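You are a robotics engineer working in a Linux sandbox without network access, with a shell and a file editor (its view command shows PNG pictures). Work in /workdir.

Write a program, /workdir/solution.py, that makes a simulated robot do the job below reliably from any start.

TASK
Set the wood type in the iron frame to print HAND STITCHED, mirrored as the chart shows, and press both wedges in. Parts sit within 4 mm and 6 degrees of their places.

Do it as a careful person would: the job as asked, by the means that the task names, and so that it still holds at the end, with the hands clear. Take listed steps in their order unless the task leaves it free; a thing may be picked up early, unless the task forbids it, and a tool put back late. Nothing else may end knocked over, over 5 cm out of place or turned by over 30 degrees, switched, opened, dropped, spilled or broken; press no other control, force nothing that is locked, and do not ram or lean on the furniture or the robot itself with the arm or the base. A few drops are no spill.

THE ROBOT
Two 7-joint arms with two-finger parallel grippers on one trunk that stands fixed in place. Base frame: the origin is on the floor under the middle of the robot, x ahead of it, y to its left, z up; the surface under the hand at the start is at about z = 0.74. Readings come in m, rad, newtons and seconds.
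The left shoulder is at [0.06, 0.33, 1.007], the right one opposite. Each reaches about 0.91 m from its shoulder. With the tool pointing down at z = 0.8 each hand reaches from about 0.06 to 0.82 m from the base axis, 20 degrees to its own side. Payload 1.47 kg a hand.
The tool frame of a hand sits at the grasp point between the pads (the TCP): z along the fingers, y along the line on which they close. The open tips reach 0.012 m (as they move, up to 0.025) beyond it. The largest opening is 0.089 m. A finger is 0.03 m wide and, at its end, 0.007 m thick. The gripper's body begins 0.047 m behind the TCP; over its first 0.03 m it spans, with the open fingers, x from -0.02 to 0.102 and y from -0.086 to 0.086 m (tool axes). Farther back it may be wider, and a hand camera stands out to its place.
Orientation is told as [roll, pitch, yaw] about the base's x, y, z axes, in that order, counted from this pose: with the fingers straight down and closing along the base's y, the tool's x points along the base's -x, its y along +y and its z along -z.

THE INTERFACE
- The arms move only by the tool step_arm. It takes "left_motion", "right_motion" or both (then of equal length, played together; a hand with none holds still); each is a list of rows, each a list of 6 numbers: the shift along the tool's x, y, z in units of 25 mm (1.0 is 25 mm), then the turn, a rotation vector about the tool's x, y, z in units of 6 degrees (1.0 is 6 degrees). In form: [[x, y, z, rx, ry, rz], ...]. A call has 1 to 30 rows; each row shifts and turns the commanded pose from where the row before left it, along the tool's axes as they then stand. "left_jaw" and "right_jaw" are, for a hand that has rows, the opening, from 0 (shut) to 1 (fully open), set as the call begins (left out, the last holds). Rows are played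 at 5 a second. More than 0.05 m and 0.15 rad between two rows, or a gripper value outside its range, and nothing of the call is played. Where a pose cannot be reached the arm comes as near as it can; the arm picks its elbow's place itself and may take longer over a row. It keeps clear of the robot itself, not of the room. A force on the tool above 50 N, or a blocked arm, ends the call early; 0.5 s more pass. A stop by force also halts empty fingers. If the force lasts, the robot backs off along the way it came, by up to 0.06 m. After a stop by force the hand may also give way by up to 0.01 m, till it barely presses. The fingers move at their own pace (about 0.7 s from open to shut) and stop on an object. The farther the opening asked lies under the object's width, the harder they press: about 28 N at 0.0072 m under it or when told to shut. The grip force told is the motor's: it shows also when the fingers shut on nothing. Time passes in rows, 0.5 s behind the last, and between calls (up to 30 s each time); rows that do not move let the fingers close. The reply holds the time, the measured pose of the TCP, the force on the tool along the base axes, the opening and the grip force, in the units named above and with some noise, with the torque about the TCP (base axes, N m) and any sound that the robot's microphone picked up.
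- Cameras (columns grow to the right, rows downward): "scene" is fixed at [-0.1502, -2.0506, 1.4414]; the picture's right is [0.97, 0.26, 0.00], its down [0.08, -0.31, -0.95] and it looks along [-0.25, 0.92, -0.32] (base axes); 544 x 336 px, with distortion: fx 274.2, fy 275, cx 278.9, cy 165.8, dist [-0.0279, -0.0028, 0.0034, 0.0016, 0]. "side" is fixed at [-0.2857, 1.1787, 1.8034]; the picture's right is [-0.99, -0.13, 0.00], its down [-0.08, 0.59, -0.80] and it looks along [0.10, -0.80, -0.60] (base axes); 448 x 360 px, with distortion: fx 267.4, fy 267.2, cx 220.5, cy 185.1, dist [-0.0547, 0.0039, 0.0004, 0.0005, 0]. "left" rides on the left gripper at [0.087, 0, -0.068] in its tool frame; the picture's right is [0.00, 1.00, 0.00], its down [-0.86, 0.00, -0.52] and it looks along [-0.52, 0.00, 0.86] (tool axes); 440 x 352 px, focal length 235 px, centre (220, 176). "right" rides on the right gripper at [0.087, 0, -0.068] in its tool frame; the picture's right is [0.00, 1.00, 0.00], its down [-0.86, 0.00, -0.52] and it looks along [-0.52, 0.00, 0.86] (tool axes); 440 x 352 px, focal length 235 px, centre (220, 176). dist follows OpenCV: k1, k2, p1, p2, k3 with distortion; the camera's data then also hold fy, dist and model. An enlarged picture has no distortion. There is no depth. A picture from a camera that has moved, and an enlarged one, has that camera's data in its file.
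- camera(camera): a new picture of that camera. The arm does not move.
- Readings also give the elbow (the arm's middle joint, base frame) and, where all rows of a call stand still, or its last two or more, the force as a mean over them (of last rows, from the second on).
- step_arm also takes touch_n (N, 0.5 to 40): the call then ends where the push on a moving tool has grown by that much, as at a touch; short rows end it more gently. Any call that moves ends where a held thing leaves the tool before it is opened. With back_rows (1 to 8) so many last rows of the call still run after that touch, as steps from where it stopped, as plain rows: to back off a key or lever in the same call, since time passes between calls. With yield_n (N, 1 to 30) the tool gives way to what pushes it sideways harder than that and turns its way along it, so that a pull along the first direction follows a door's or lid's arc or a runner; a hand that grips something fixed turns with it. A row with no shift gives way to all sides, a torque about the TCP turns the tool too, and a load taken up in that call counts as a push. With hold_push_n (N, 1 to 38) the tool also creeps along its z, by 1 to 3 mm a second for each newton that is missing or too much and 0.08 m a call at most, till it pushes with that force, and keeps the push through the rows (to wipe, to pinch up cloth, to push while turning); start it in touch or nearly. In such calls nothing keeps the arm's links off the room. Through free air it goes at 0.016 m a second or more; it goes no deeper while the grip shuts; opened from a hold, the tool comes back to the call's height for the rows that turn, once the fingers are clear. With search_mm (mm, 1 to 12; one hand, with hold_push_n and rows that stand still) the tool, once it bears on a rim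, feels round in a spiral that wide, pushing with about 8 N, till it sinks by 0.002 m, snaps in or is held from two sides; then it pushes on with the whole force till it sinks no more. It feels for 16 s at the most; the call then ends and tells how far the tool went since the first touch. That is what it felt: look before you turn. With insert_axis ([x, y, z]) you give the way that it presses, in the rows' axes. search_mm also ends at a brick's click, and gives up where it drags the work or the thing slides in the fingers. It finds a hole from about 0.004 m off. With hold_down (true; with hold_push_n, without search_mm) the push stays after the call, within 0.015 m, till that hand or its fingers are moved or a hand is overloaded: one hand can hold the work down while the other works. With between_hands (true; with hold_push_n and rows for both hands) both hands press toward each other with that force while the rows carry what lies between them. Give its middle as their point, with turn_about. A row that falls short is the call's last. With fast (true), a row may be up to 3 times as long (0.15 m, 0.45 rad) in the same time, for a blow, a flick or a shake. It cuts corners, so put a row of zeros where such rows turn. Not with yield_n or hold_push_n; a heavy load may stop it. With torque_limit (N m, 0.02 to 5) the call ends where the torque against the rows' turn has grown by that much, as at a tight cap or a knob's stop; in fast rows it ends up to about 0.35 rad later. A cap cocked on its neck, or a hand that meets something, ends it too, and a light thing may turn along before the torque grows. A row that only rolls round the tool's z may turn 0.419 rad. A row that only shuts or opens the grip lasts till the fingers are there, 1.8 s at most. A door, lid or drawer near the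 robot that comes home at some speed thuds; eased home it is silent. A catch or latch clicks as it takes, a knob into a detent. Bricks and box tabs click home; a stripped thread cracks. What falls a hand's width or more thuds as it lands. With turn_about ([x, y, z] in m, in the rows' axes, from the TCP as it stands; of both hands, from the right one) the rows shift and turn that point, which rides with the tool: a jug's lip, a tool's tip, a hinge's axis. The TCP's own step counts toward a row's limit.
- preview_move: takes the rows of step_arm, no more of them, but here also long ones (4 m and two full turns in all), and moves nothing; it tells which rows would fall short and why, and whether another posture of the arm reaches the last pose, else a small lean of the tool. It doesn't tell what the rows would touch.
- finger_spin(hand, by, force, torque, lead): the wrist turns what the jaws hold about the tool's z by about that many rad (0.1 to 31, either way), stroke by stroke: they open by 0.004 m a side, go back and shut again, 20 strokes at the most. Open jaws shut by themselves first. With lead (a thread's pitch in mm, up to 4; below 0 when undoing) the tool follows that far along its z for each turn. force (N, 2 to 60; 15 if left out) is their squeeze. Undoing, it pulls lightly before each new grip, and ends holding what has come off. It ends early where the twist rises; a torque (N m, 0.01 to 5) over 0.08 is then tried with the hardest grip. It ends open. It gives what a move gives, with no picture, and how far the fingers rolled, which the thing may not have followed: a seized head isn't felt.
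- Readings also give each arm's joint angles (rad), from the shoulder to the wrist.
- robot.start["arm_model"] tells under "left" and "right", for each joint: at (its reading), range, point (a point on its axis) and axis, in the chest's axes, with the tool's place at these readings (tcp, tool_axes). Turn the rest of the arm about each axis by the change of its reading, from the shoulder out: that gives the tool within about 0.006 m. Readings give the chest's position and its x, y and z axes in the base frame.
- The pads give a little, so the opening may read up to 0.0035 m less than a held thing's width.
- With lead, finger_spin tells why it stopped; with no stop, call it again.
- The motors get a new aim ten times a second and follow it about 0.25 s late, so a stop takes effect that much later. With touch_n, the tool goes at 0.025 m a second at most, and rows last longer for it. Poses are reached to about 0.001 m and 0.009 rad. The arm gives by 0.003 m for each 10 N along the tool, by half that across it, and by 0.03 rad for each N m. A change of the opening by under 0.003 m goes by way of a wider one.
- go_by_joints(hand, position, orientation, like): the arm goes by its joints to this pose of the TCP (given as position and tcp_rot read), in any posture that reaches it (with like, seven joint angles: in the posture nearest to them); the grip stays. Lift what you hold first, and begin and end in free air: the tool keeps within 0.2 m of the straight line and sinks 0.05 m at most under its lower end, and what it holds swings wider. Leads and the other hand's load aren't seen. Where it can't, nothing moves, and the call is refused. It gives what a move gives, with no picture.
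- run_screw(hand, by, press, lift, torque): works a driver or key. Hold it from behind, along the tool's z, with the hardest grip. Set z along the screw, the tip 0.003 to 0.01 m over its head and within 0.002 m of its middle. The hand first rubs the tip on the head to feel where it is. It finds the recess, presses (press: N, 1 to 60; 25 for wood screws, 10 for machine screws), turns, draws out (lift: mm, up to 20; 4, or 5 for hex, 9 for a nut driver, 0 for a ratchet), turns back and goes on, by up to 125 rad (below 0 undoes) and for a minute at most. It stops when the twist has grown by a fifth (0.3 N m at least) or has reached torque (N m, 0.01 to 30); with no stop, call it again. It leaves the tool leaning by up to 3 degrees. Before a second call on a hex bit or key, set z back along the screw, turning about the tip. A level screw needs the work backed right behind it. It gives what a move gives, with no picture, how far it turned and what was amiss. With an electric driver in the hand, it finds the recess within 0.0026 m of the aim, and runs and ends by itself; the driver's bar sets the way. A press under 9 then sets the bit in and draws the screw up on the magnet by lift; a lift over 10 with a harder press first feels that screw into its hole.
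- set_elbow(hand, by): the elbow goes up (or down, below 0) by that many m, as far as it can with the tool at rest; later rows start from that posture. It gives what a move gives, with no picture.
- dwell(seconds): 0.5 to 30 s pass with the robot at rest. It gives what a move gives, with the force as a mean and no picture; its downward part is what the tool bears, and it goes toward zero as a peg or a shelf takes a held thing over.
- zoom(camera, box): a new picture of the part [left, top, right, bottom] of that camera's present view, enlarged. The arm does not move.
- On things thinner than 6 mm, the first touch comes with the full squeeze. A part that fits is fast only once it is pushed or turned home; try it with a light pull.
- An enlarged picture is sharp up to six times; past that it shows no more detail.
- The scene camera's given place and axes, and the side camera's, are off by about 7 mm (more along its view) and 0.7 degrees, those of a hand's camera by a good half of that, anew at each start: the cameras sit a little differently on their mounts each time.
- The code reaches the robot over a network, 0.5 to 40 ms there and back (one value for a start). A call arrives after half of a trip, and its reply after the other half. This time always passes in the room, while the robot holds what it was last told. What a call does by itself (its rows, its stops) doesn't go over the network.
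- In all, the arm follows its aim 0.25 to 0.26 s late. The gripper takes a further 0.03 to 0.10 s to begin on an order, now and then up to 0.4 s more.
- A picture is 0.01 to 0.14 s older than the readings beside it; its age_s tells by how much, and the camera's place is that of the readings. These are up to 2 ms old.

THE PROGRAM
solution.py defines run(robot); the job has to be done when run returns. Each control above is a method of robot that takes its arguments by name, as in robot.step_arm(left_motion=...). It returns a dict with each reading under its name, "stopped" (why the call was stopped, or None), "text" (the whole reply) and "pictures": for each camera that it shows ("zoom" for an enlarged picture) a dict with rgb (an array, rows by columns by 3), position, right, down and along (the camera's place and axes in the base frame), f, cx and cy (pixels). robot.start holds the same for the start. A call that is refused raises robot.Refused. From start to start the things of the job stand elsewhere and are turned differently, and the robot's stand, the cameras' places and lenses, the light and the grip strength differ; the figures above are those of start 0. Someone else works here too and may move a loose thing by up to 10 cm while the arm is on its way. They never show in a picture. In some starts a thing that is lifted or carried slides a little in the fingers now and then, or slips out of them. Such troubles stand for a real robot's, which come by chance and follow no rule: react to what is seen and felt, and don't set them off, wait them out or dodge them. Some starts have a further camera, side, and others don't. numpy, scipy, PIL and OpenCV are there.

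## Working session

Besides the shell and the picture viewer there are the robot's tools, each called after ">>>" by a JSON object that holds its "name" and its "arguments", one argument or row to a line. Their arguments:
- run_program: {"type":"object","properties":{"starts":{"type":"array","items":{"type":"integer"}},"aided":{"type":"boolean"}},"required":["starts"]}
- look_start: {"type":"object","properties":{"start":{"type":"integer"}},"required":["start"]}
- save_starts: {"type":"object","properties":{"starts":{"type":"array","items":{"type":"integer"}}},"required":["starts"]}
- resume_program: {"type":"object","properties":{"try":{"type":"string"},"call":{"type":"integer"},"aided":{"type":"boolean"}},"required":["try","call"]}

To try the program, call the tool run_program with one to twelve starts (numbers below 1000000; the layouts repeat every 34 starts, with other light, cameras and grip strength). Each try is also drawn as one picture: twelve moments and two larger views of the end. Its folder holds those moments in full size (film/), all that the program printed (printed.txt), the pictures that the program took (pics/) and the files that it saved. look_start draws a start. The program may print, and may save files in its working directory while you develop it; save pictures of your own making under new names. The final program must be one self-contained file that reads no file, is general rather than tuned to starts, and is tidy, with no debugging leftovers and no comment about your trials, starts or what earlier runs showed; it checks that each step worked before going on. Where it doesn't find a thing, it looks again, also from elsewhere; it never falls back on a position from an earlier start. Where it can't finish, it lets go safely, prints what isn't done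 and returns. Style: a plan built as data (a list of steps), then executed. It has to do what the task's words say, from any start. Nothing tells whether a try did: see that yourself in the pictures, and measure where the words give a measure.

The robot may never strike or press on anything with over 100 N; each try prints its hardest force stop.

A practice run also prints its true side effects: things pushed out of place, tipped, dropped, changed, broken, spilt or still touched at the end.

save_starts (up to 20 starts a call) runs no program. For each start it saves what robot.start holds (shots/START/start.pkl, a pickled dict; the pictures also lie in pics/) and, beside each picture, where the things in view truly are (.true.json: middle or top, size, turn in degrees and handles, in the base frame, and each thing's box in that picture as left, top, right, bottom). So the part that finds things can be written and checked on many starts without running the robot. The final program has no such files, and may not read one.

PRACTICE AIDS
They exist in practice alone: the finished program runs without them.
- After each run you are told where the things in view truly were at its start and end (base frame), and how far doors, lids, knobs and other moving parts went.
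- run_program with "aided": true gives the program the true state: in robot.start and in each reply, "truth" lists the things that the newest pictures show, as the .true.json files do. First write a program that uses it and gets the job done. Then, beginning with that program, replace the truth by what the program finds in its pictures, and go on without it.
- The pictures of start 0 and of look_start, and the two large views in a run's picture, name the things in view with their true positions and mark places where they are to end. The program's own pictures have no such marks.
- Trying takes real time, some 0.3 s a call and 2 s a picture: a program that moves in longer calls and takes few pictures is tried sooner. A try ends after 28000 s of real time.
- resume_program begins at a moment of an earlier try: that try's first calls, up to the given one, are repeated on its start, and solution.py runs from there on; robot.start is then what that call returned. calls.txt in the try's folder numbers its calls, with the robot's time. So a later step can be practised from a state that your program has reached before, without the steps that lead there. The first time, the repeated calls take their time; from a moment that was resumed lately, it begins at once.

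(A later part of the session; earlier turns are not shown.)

View /workdir/v/a.png

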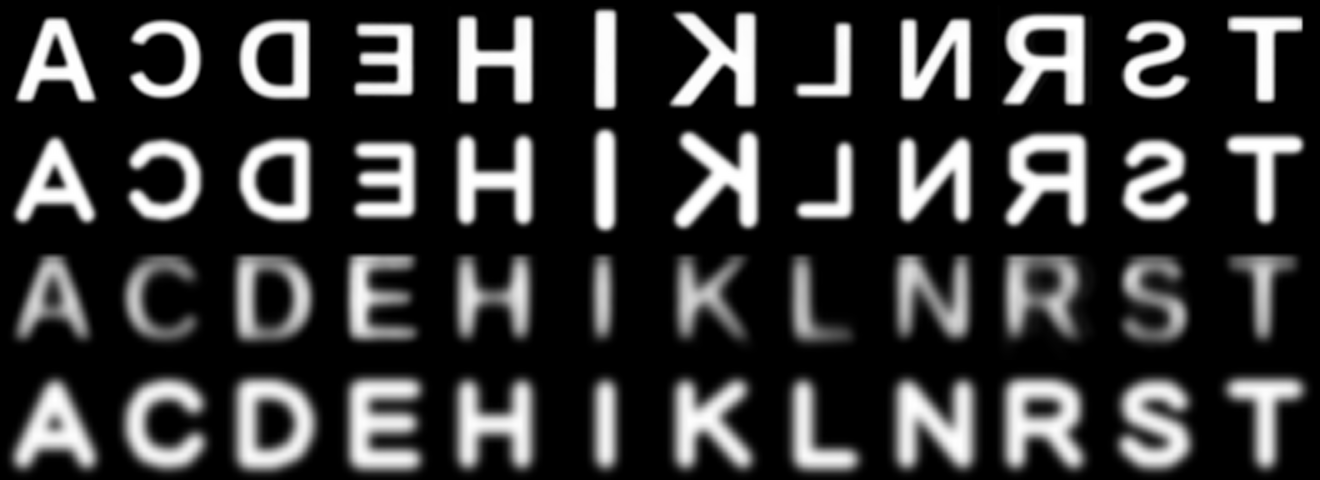

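```bash
cd /workdir; ls; wc -l src/*.py; cat src/a_head.py src/b_view.py
```

```text
data
dev
pics
runs
shots
solution.py
src
start0
v
   188 src/a_head.py
   155 src/b_view.py
   169 src/c_frame.py
   222 src/d_part.py
   148 src/e_find.py
   154 src/e_gwedge.py
   125 src/e_scene.py
   169 src/f_hand.py
   327 src/g_plan.py
   205 src/h_bench.py
   353 src/i_job.py
  2215 total
"""Sets wood type in the iron frame so that it prints HAND STITCHED, and presses both wedges in.

Lengths are in metres and angles in radians, unless a name or comment says otherwise.
A pose is a pair (position, rotation matrix) in the robot's base frame.
"""
import contextlib
import copy
import functools
import heapq
import itertools
import re
from collections import Counter, namedtuple

import cv2
import numpy as np
from scipy import ndimage
from scipy.spatial import ConvexHull
from scipy.spatial.transform import Rotation

cv2.setNumThreads(1)

MM = 0.001
X, Y, Z = np.eye(3)

# The bench, the trays and the frame. Frame axes: x to the right, y to the back, origin on the top face.
TABLE_Z = 0.74
TRAY_HALF = np.array([150.0, 120.0]) * MM
TRAY_FLOOR, TRAY_HEIGHT, TRAY_RIM = 16 * MM, 21 * MM, 6 * MM
CHART_HALF_WIDTH, CHART_SLOPE = 0.2125, np.radians(62)
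FRAME_HALF = np.array([100.0, 55.0]) * MM
FRAME_HEIGHT = 17 * MM
CHANNEL_HALF = np.array([78.15, 12.75]) * MM
CHANNEL_DEPTH = 10 * MM
LABEL_HALF = np.array([30.0, 6.0]) * MM
LABEL_Y = -46 * MM
LABEL_CONTRAST = (-0.6, -0.4, 0.2)
ROW_Y = {"back": 24 * MM, "front": -24 * MM}

# The forme as the chart shows it; each row is listed from its right end.
FORME = {"back": ["H", "A", "N", "D", "sprig", "wedge"],
         "front": ["S", "T", "I", "T", "C", "H", "E", "D", "wedge"]}
SPARES = ("K", "L", "R")

# Each piece's width (mm).
WIDTH = {"A": 20.4, "C": 18.2, "D": 18.9, "E": 16.1, "H": 21.1, "I": 11.6, "K": 22.6, "L": 15.0, "N": 19.6,
         "R": 21.8, "S": 16.8, "T": 17.5, "sprig": 58.3, "wedge": 16.0}
BODY, TYPE_HEIGHT = 24 * MM, 23 * MM

# Each letter's height on the black face (mm), and its strokes in hundredths of that height.
LETTERS = {
    "A": (16.5, [[-39, -42, 0, 42, 39, -42], [-24, -19, 24, -19]]),
    "C": (15.4, [[36, 24, 22, 39, 0, 42, -24, 34, -36, 12, -36, -12, -24, -34, 0, -42, 22, -39, 37, -22]]),
    "D": (15.5, [[-34, -42, -34, 42, 0, 42, 24, 32, 35, 10, 35, -10, 24, -32, 0, -42, -34, -42]]),
    "E": (14.1, [[32, 42, -31, 42, -31, -42, 33, -42], [-31, 1, 28, 1]]),
    "H": (17.1, [[-33, -42, -33, 42], [33, -42, 33, 42], [-33, 0, 33, 0]]),
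    "I": (19.6, [[0, -42, 0, 42]]),
    "K": (18.5, [[-36, -42, -36, 42], [-36, -10, 28, 42], [-10, 8, 34, -42]]),
    "L": (14.5, [[-27, 42, -27, -42, 29, -42]]),
    "N": (16.1, [[-34, -42, -34, 42, 34, -42, 34, 42]]),
    "R": (17.7, [[-36, -42, -36, 42, 12, 42, 31, 32, 31, 8, 12, -3, -36, -3], [6, -3, 35, -42]]),
    "S": (15.5, [[29, 26, 16, 40, -10, 41, -28, 30, -27, 12, 27, -10, 31, -28, 14, -41, -14, -41, -33, -25]]),
    "T": (16.9, [[-35, 42, 35, 42], [0, 42, 0, -42]])}
# The sprig's leaves and petals (x, y, radius) and its stem, in mm.
SPRIG_DOTS = ([(0.9, 5.4, 3.5), (17.2, 5.4, 3.5), (-7.2, -5.8, 3.5), (9.1, -5.8, 3.5)]
              + [(-20.1 + 5.1 * np.cos(a), 5.2 * np.sin(a), 2.4) for a in np.radians(range(0, 360, 60))])
SPRIG_STEM = [-13, -0.3, -3, -1.2, 11.6, 1.1, 24.5, -1.3]

# The hand. Tool axes at zero roll, pitch and yaw, and the camera's place and axes in the tool frame.
TOOL_DOWN = np.diag([-1.0, 1.0, -1.0])
CAMERA_AT = np.array([0.087, 0.0, -0.068])
CAMERA_LEAN = 0.5445
CAMERA_AXES = np.array([[0, -np.cos(CAMERA_LEAN), -np.sin(CAMERA_LEAN)],
                        [1, 0, 0],
                        [0, -np.sin(CAMERA_LEAN), np.cos(CAMERA_LEAN)]])
PICTURE = np.array([440, 352])
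FULL_OPENING = 0.0889
ROW_SHIFT, ROW_TURN = 0.025, np.radians(6)

# How far round a place to look: for a thing that has stayed there, for one that may have gone, or everywhere.
CLOSE_BY, ROUND_ABOUT, EVERYWHERE = 0.035, 0.125, np.inf


class Setback(Exception):
    """Something did not go as planned. If it has a place, that place has to be looked at again."""

    def __init__(self, reason, place=None, radius=CLOSE_BY):
        super().__init__(reason)
        self.place, self.radius = place, radius


def wrap(angle):
    return (angle + np.pi) % (2 * np.pi) - np.pi


def unit(v):
    return v / (np.linalg.norm(v, axis=-1, keepdims=True) + 1e-12)


def spin(axis, angle):
    """Rotation matrices about one unit axis, for one angle or an array of them."""
    k = np.cross(np.eye(3), axis)
    a = np.asarray(angle, float)[..., None, None]
    return np.eye(3) + np.sin(a) * k + (1 - np.cos(a)) * (k @ k)


def turn_by(vector):
    return Rotation.from_rotvec(vector).as_matrix()


def turn_between(a, b):
    """The rotation vector, in base axes, that takes rotation a to rotation b."""
    return Rotation.from_matrix(b @ np.swapaxes(a, -1, -2)).as_rotvec()


def angle_between(a, b):
    return np.linalg.norm(turn_between(a, b), axis=-1)


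def least_turn(a, b):
    """The smallest rotation that takes direction a to direction b."""
    axis = np.cross(a, b)
    return turn_by(unit(axis if axis.any() else np.roll(a, 1)) * np.arctan2(np.linalg.norm(axis), a @ b))


def grid(*axes):
    """All combinations of the given coordinates, one point to a row."""
    return np.stack(np.meshgrid(*axes, indexing="ij"), -1).reshape(-1, len(axes))


def finger_reach(opening):
    """How far the fingertips stand out beyond the TCP at this opening."""
    return np.interp(opening / MM, [0, 13, 24, 36, 49, 67, 89], [24.3, 25.2, 25.3, 24.5, 23.0, 19.6, 12.4]) * MM


BOX_CORNERS = grid([-1, 1], [-1, 1], [-1, 1])
# For each of a box's twelve edges: its direction, and the outward normals of the two faces that meet in it.
BOX_EDGES = np.array([[np.eye(3)[a], u * np.eye(3)[a - 2], v * np.eye(3)[a - 1]]
                      for a in range(3) for u in (-1, 1) for v in (-1, 1)])


class Box:
    """A box in the room: its middle, its axes and its half sizes."""

    def __init__(self, position, axes, half):
        self.position = np.array(position, float)
        self.axes = np.array(axes, float)
        self.half = np.array(half, float)

    def to_base(self, local):
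        return np.asarray(local) @ self.axes.T + self.position

    def to_local(self, points):
        return (points - self.position) @ self.axes

    def at(self, position, axes):
        """The same thing in another pose."""
        other = copy.copy(self)
        other.position, other.axes = position, axes
        return other

    def corners(self, margin=0.0):
        return self.to_base(BOX_CORNERS * (self.half + margin))

    def distance(self, points):
        """How far the points lie outside the box (below 0: inside)."""
        return (np.abs(self.to_local(points)) - self.half).max(-1)

    def hides(self, eye, points, margin=0.0):
        """Which of the points the box hides from the eye."""
        origin = self.to_local(eye)
        rays = self.to_local(points) - origin + 1e-12
        a, b = (-self.half - margin - origin) / rays, (self.half + margin - origin) / rays
        enter, leave = np.minimum(a, b).max(-1), np.maximum(a, b).min(-1)
        return (enter < leave) & (enter < 1) & (leave > 0)

    def edges(self, view):
        """Points on the edges that the view sees, as shares of the half sizes, and their directions."""
        eye = self.to_local(view.position)
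        middles = (BOX_EDGES[:, 1] + BOX_EDGES[:, 2]) * self.half
        facing = np.einsum("efc,ec->ef", BOX_EDGES[:, 1:], unit(eye - middles)).max(1)
        points, tangents = [], []
        for along, one, other in BOX_EDGES[facing > 0.08]:
            run = np.linspace(-0.8, 0.8, int(along @ self.half / 0.002) + 2)
            points.append(one + other + run[:, None] * along)
            tangents.append(np.tile(along, (len(run), 1)))
        return np.concatenate(points), np.concatenate(tangents)


# ---------------------------------------------------------------- pictures

def sample(image, pixels):
    """The image at an array of sub-pixel places."""
    flat = pixels.reshape(-1, 2).astype(np.float32)
    count = len(flat)
    flat = np.concatenate([flat, np.zeros((-count % 1024, 2), np.float32)]).reshape(-1, 1024, 2)
    values = cv2.remap(image, flat, None, cv2.INTER_LINEAR, borderMode=cv2.BORDER_REPLICATE)
    return values.reshape(-1, *image.shape[2:])[:count].reshape(pixels.shape[:-1] + image.shape[2:])


def stitch(whole, tiles, zoom):
    """One large picture from the enlarged tiles of a view, exposed like the plain picture."""
    width, height = PICTURE
    large = cv2.resize(whole["rgb"], None, fx=zoom, fy=zoom, interpolation=cv2.INTER_CUBIC)

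    def tone(rgb):
        small = cv2.resize(rgb, None, fx=0.125, fy=0.125, interpolation=cv2.INTER_AREA)
        return cv2.GaussianBlur(small.astype(np.float32), (0, 0), 4) + 2

    for tile in tiles:
        left = round(whole["cx"] * zoom - tile["cx"])
        top = round(whole["cy"] * zoom - tile["cy"])
        part = large[top:top + height, left:left + width]
        gain = cv2.resize(tone(part) / tone(tile["rgb"]), (width, height))
        part[:] = np.clip(tile["rgb"] * gain, 0, 255)
    steady = {key: np.mean([p[key] for p in [whole] + tiles], 0) for key in ("position", "right", "down", "along")}
    return dict(steady, rgb=large, f=whole["f"] * zoom, cx=whole["cx"] * zoom, cy=whole["cy"] * zoom)


class View:
    """A hand camera's picture.

    mount holds that camera's errors and is shared by all its views: its shift, its turn, and the arm's offset.
    wood is the bench top's log colour; left out, it is taken from the picture.
    """

    def __init__(self, picture, mount, opening, wood=None):
        self.rgb = picture["rgb"]
        self.f = picture["f"]
        self.centre = np.array([picture["cx"], picture["cy"]]) - 0.5
        self.size = np.array(self.rgb.shape[1::-1])
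        axes = np.array([picture["right"], picture["down"], picture["along"]]).T
        self.told = np.array(picture["position"]), Rotation.from_matrix(axes).as_matrix()
        self.mount = mount
        self.opening = opening
        self.refresh()
        self.wood = self.commonest_warm_colour() if wood is None else wood

    def commonest_warm_colour(self):
        colour = log_colour(self.rgb[::6, ::6])[self.clear[::6, ::6] > 0]
        warmth = colour[:, 0] - colour[:, 2]
        lit = colour[:, 1] > np.percentile(colour[:, 1], 90) - 0.7
        return np.median(colour[lit & (warmth > np.percentile(warmth[lit], 95) - 0.2)], 0)

    def aim(self, mount):
        position, axes = self.told
        self.position = position + axes @ mount[:3] + mount[6:]
        self.axes = axes @ turn_by(mount[3:6])

    def refresh(self):
        """Takes over the mount's present values and marks where the fingers cover the picture."""
        position, axes = self.told
        self.aim(self.mount)
        tool = axes @ CAMERA_AXES.T
        tcp = position - tool @ CAMERA_AT + self.mount[6:]
        self.tool = tcp, tool
        self.clear = np.ones(self.rgb.shape[:2], np.uint8)
        tip = finger_reach(self.opening)
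        shapes = [grid([-0.04, 0.04], [-0.05, 0.05], [-0.06, -0.046])]
        for side, (thick, near, far) in itertools.product((-1, 1), ((8, 22, -1), (15, 45, 17), (30, 70, 38))):
            shapes.append(grid([-17 * MM, 17 * MM], side * (self.opening / 2 + np.array([-0.5, thick]) * MM),
                               tip - np.array([near, far]) * MM))
        for corners in shapes:
            outline = cv2.convexHull(self.project(corners @ tool.T + tcp).astype(np.int32))
            cv2.fillConvexPoly(self.clear, outline, 0)

    def project(self, points):
        local = (points - self.position) @ self.axes
        return local[..., :2] / np.maximum(local[..., 2:], 0.01) * self.f + self.centre

    def rays(self, pixels):
        flat = (pixels - self.centre) / self.f
        return np.concatenate([flat, np.ones_like(flat[..., :1])], -1) @ self.axes.T

    def on_level(self, pixels, z):
        rays = self.rays(pixels)
        return self.position + rays * (z - self.position[2]) / np.minimum(rays[..., 2:], -1e-3)

    def pixel_size(self, point):
        return (point - self.position) @ self.axes[:, 2] / self.f

    def shows(self, pixels, border=3):
        inside = ((pixels >= border) & (pixels < self.size - 1 - border)).all(-1)
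        at = np.clip(pixels, 0, self.size - 1).astype(int)
        return inside & (self.clear[at[..., 1], at[..., 0]] > 0)


def log_colour(rgb):
    return np.log(np.asarray(rgb, np.float32) + 6)


def is_brass(colour):
    """Whether a log colour, counted from the bench top's, is too yellow for wood even in the shade."""
    _, green, blue = np.moveaxis(colour, -1, 0)
    return green - blue > 0.3 - np.minimum(green, 0) / 2


def find_edges(view, points, tangents, reach, contrast=None):
    """Looks across each model edge point for the picture's edge.

    contrast gives for each point the colour change to expect along the normal; None takes any change.
    Returns the pixels found, the normals there and the edges' strengths (0 where there is none).
    """
    pixels = view.project(points)
    along = unit(view.project(points + tangents * MM) - pixels)
    normals = along[:, ::-1] * [1, -1]
    size = view.pixel_size(points.mean(0))
    pitch = max(0.8, 0.2 * MM / size)
    half = int(reach / size / pitch) + 3
    offsets = np.arange(-half, half + 1) * pitch
    lines = pixels[:, None] + normals[:, None] * offsets[:, None]
    strips = lines[:, :, None] + along[:, None, None] * (np.linspace(-2, 2, 5) * pitch)[:, None]
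    profile = log_colour(sample(view.rgb, strips).mean(2, dtype=np.float32))
    slope = ndimage.gaussian_filter1d(profile, 0.9, axis=1, order=1, mode="nearest")
    slope = np.linalg.norm(slope, axis=2) if contrast is None else np.einsum("nkc,nc->nk", slope, contrast)
    before, here, after = slope[:, :-2], slope[:, 1:-1], slope[:, 2:]
    peaks = (here > before) & (here >= after) & (here > 0) & view.shows(lines[:, 1:-1])
    nearness = np.exp(-(offsets[1:-1] / offsets[-1]) ** 2)
    best = np.argmax(peaks * np.sqrt(np.maximum(here, 0)) * nearness, axis=1)
    pick = np.arange(len(points)), best
    shift = (before[pick] - after[pick]) / (2 * (before[pick] - 2 * here[pick] + after[pick]) - 1e-9)
    found = pixels + normals * (offsets[best + 1] + np.clip(shift, -1, 1) * pitch)[:, None]
    return found, normals, here[pick] * peaks[pick] * view.shows(pixels)


def robust_fit(misses, start, steps, scale, prior):
    """Gauss-Newton on misses(values) that gives outliers beyond scale little weight.

    prior is a pair (expected values, their spreads), which are weighed against misses of that scale.
    """
    values = np.array(start, float)
    expected, spread = prior
    stiffness = (scale / np.asarray(spread, float)) ** 2
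    now = misses(values)
    slopes = np.stack([(misses(values + 1e-5 * e) - now) / 1e-5 for e in np.eye(len(values))], 1)
    for _ in range(steps):
        weights = 1 / (1 + (now / scale) ** 2) ** 2
        step = np.linalg.solve(slopes.T * weights @ slopes + np.diag(stiffness),
                               -slopes.T @ (weights * now) - stiffness * (values - expected))
        values += step
        now = now + slopes @ step
    return values, now
```

```bash
cd /workdir; cat src/d_part.py; cat dev/t_red.py dev/t_red2.py
```

```text
# ---------------------------------------------------------------- the pieces of type

# The 24 ways to lay a box's axes onto themselves, and its six faces as (right, up, outward).
BOX_SWAPS = np.round(Rotation.create_group("O").as_matrix())
BOX_FACES = np.array([[np.eye(3)[a - 2] * s, np.eye(3)[a - 1], np.eye(3)[a] * s] for a in range(3) for s in (1, -1)])
INK_CELL = 0.5 * MM
CREDIBLE = 0.5


def size_of(name):
    return np.array([WIDTH[name] * MM, BODY, TYPE_HEIGHT])


def draw_marks(name):
    """The ink on a piece's black face and on its front face, as pictures 128 cells wide, read from outside."""
    def pixels(places):
        return np.round((np.reshape(places, (-1, 2)) * [8, -8] + 255.5) * 8).astype(np.int32)

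    black, red = np.zeros((2, 512, 512), np.uint8)
    if name == "sprig":
        for x, y, radius in SPRIG_DOTS:
            cv2.circle(black, pixels([x, y])[0].tolist(), int(radius * 64), 255, -1, shift=3)
        cv2.polylines(black, [pixels(SPRIG_STEM)], False, 255, 8, shift=3)
        cv2.circle(red, pixels([0, 4.9])[0].tolist(), 4 * 64, 255, -1, shift=3)
    else:
        height, strokes = LETTERS[name]
        for stroke in strokes:
            stroke = np.reshape(stroke, (-1, 2)) / 100
            cv2.polylines(black, [pixels(stroke * [-height, height])], False, 255, int(1.5 * height), shift=3)
            cv2.polylines(red, [pixels(stroke * 8.3 + [0, 5.1])], False, 255, 13, shift=3)
    return [cv2.GaussianBlur(cv2.resize(ink, (128, 128), interpolation=cv2.INTER_AREA) / np.float32(255), (0, 0), 1.0)
            for ink in (black, red)]


MARKS = {name: draw_marks(name) for name in [*LETTERS, "sprig"]}


class Part(Box):
    """A loose thing: a block or a wedge."""

    name = None
    support = 0.0
    just_seen = False

    def level(self):
        """Takes away a tilt so small that it can only be an error of sight."""
        up = self.axes[:, np.abs(self.axes[2]).argmax()]
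        if abs(up[2]) > np.cos(np.radians(3)):
            self.axes = least_turn(up * np.sign(up[2]), Z) @ self.axes
        return self


class Block(Part):
    """A piece of type. Once it is read, z leaves the black face and -y the face with the red mark."""

    lead = likeness = stain = 0.0

    @property
    def sure(self):
        return self.lead >= 12

    @property
    def credit(self):
        """How well the views bear the piece out; true pieces come well above a half."""
        return self.support + min(self.likeness, 90) / 300 - 2 * max(self.stain - 0.06, 0)

    def points(self):
        """Points along all the edges and through the inside."""
        run = np.linspace(-1, 1, 13)[:, None, None]
        edges = (BOX_EDGES[:, 1] + BOX_EDGES[:, 2] + run * BOX_EDGES[:, 0]).reshape(-1, 3)
        return self.to_base(np.r_[edges, grid(np.linspace(-0.7, 0.7, 5), [-0.5, 0.5], [-0.5, 0.5])] * self.half)

    def boxes(self):
        return [self]

    def ink(self, face, views, others):
        """The black ink, the red ink and what is not wood on one face, and how well each of its cells is seen."""
        right, up, outward = face
        columns, rows = (int((np.abs(axis) @ self.half - MM) / INK_CELL) for axis in (right, up))
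        across, down = ((np.arange(-n, n) + 0.5) * INK_CELL for n in (min(columns, 64), min(rows, 64)))
        points = self.to_base(outward * self.half + across[:, None] * right - down[:, None, None] * up)
        middle = self.to_base(outward * self.half)
        ink = np.zeros((3, *points.shape[:2]), np.float32)
        total, seen = np.zeros_like(ink[:2])
        for view in views:
            facing = unit(view.position - middle) @ self.axes @ outward
            if facing < 0.2:
                continue
            pixels = view.project(points)
            shown = view.shows(pixels)
            for box in others:
                shown &= ~box.hides(view.position, points, 0.3 * MM)
            if shown.mean() < 0.3:
                continue
            colour = cv2.GaussianBlur(log_colour(sample(view.rgb, pixels)), (0, 0), 0.7) - view.wood
            red, green, blue = np.moveaxis(colour, -1, 0)
            black = cv2.morphologyEx(red, cv2.MORPH_BLACKHAT, np.ones((17, 17), np.uint8))
            black *= black > 0.2
            warmth = red - green - np.median((red - green)[shown])
            redness = np.clip((warmth - 0.08) / 0.45, 0, 1)
            grain = max(view.pixel_size(middle), 0.35 * MM) / facing
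            quality = shown * np.clip((2.6 * MM - grain) / (1.6 * MM), 0, 1)
            alien = ((red - blue < -0.27) & (black == 0)) | is_brass(colour)
            ink += quality ** 3 * np.array([np.clip(black / 0.9, 0, 1) * (1 - redness), redness, alien])
            total += quality ** 3
            seen = np.maximum(seen, quality)
        return ink / (total + 1e-6), seen

    def read(self, views, others, trust=0.0):
        """Names the piece and sets its axes and size by the marks on its faces.

        likeness is how much ink (square mm) that explains, lead how much better it is than the next reading,
        and stain the share of the faces that then looks wrong. trust is the lead of an earlier reading.
        """
        near = [box for box in others if box.distance(self.position) < 0.05]
        gains, inked, area = {}, 0, 1
        for face in BOX_FACES:
            ink, seen = self.ink(face, views, near)
            inked += (seen * ink ** 2).sum() * (INK_CELL / MM) ** 2
            area += seen.sum() * (INK_CELL / MM) ** 2
            for quarter in range(4):
                up = np.round(turn_by(face[2] * -quarter * np.pi / 2) @ face[1])
                turned, weight = np.rot90(ink, quarter, (1, 2)), np.rot90(seen, quarter)
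                window = tuple(slice(64 - n // 2, 64 + n // 2) for n in weight.shape)
                for name, marks in MARKS.items():
                    gains[name, *face[2], *up] = [
                        (weight * mark[window] * (2 * layer - mark[window])).sum() * (INK_CELL / MM) ** 2
                        for layer, mark in zip(turned, marks)]
        readings = []
        for name, (i, swap) in itertools.product(MARKS, enumerate(BOX_SWAPS)):
            _, back, top = swap.T
            gain = gains[name, *top, *back][0] + 2 * gains[name, *-back, *top][1]
            misfit = np.abs(np.abs(swap.T) @ self.half * 2 - size_of(name)) / MM
            earlier = trust * (name == self.name and swap.trace() == 3)
            readings.append((gain + earlier - 6 * np.maximum(misfit - 0.5, 0).sum(), gain, name, i))
        (best, self.likeness, self.name, i), (second, *_) = sorted(readings, reverse=True)[:2]
        self.lead, self.stain = best - second, (inked - self.likeness) / area
        self.axes = self.axes @ BOX_SWAPS[i]
        half = size_of(self.name) / 2
        self.position = self.to_base((np.abs(BOX_SWAPS[i].T) @ self.half - half) * np.round(self.axes[2]))
        self.half = half
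        return self


# How far a fit may shift a thing along and turn it about three axes.
ANY_WAY = (0.01, 0.01, 0.01, 0.3, 0.3, 0.3)
SLIDING = (0.01, 0.01, 0, 0, 0, 0.2)
# For a held thing the axes are: across the line of sight, across the pads, along the line of sight.
SLIPPING = (0.01, 0.002, 0, 0, 0.01, 0)
IN_FINGERS = (0.01, 0.002, 0.0004, 0, 0.02, 0)


def fit_part(part, views, reaches, others=(), spread=ANY_WAY, basis=np.eye(3), stretch=0.0):
    """Moves the part onto the edges in the views, and notes as its support how well they then bear it out.

    spread is how far it may shift along and turn about the axes of basis, stretch how far its size may change.
    """
    def moved(values):
        return part.position + basis @ values[:3], turn_by(basis @ values[3:6]) @ part.axes

    def misses(values):
        position, axes = moved(values)
        return np.concatenate([((view.project(points * (part.half + values[6:]) @ axes.T + position) - found)
                                * normals).sum(1) * view.pixel_size(position)
                               for view, points, found, normals, _ in marks])

    views = [view for view in views if view.shows(view.project(part.corners())).any()]
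    near = [box for box in others if box.distance(part.position) < 0.05]
    prior = np.zeros(9), np.concatenate([spread, [stretch] * 3]) + 1e-7
    for reach in reaches:
        marks, tried = [], 0
        for view in views:
            points, tangents = part.edges(view)
            places = part.to_base(points * part.half)
            shown = view.shows(view.project(places))
            for box in near:
                shown &= ~box.hides(view.position, places, -MM)
            found, normals, strength = find_edges(view, places, tangents @ part.axes.T, reach)
            good = shown & (strength > 0.025)
            marks.append((view, points[good], found[good], normals[good], np.minimum(strength[good] / 0.07, 1)))
            tried += shown.sum()
        if sum(len(mark[1]) for mark in marks) < 12:
            part.support = 0.0
            break
        values, left = robust_fit(misses, np.zeros(9), 6, reach / 2.5, prior)
        part.position, part.axes = moved(values)
        part.half = part.half + values[6:]
        part.support = np.concatenate([mark[4] for mark in marks]) @ np.exp(-(left / (0.45 * MM)) ** 2) / tried
    return part


def fit_held(part, view, tool):
    """The held part as the view shows it, allowing for a slip between the fingers; None where nothing fits."""
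    def trial(slip, swing):
        start = part.position + tool[:, 2] * slip
        guess = part.at(start, turn_by(tool[:, 1] * swing) @ part.axes)
        fit_part(guess, [view], (2 * MM, 1.2 * MM), (), SLIPPING, basis)
        fit_part(guess, [view], (0.8 * MM, 0.6 * MM), (), IN_FINGERS, basis).read([view], (), trust=1000)
        doubt = (40 * np.linalg.norm(guess.position - start) + max(20 * slip, -40 * slip)
                 + 0.8 * angle_between(guess.axes, part.axes))
        return guess.credit - doubt, guess

    across = unit(np.cross(tool[:, 1], part.position - view.position))
    basis = np.column_stack([across, tool[:, 1], np.cross(across, tool[:, 1])])
    slips = np.arange(-3, 13, 3) * MM
    _, best = max(itertools.starmap(trial, grid(slips, [0, -0.2, 0.2])), key=lambda found: found[0])
    return best if best.credit > CREDIBLE else None


def rests(part, others, slack):
    """Whether the part stands on something without sinking into anything."""
    points = part.points()
    gaps = np.array([[box.distance(points - Z * drop).min() for drop in (0, slack)]
                     for box in others if box.distance(part.position) < 0.05] + [[1, 1]])
    return gaps[:, 0].min() > -slack and (gaps[:, 1] < np.minimum(0, gaps[:, 0] - slack / 4)).any()


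def is_plausible(part, others):
    """Whether the part can be where it was seen; one that is seen very clearly is given more slack."""
    return rests(part, others, 2 * MM) or (part.credit > 0.75 and rests(part, others, 4 * MM))


import sys,time; sys.path.insert(0,'/workdir/dev')
from dump import *
acc={}; each={}
for f in sorted(glob.glob('runs/01[679]*/d01_stock.pkl')):
    job,sc,views=undump(f)
    for p in sc.parts:
        if p.name=='wedge' or p.lead<20 or p.axes[2,2]<.3: continue
        near=[b for b in sc.boxes(but=p) if b.distance(p.position)<.05]
        for k,face in enumerate((np.array([X,Y,Z]),np.array([X,Z,-Y]))):
            ink,seen=p.ink(face,views,near); w=seen**2
            if seen.mean()<.5: continue
            a=acc.setdefault((p.name,k),[0,0,0]); a[0]=a[0]+ink[k]*w; a[1]=a[1]+w; a[2]+=1
pickle.dump(acc,open('/tmp/red.pkl','wb'))
import sys,time; sys.path.insert(0,'/workdir/dev')
from dump import *
acc=pickle.load(open('/tmp/red.pkl','rb')); rows=[[],[],[],[]]
for n in LETTERS:
    for k in(0,1):
        a=acc[n,k]; m=a[0]/(a[1]+1e-6); h,w=m.shape; big=np.zeros((128,128),np.float32); big[64-h//2:64+h//2,64-w//2:64+w//2]=m
        t=MARKS[n][k]; s=(slice(40,88),slice(42,86)) if k==0 else (slice(41,65),slice(53,75))
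        f=lambda x:cv2.resize(x[s],(110,120),interpolation=cv2.INTER_CUBIC)
        rows[2*k].append(f(big)); rows[2*k+1].append(f(t))
        if k: print(n,a[2],'max %.2f'%big.max(),'self %.1f'%((t*(2*big-t)).sum()*.25),'best',sorted(((round(float((MARKS[o][1]*(2*big-MARKS[o][1])).sum()*.25),1),o) for o in LETTERS),reverse=True)[:2],'ideal %.1f'%((big**2).sum()*.25))
cv2.imwrite('v/a.png',np.clip(np.vstack([np.hstack(r) for r in rows])*255,0,255).astype(np.uint8))
```

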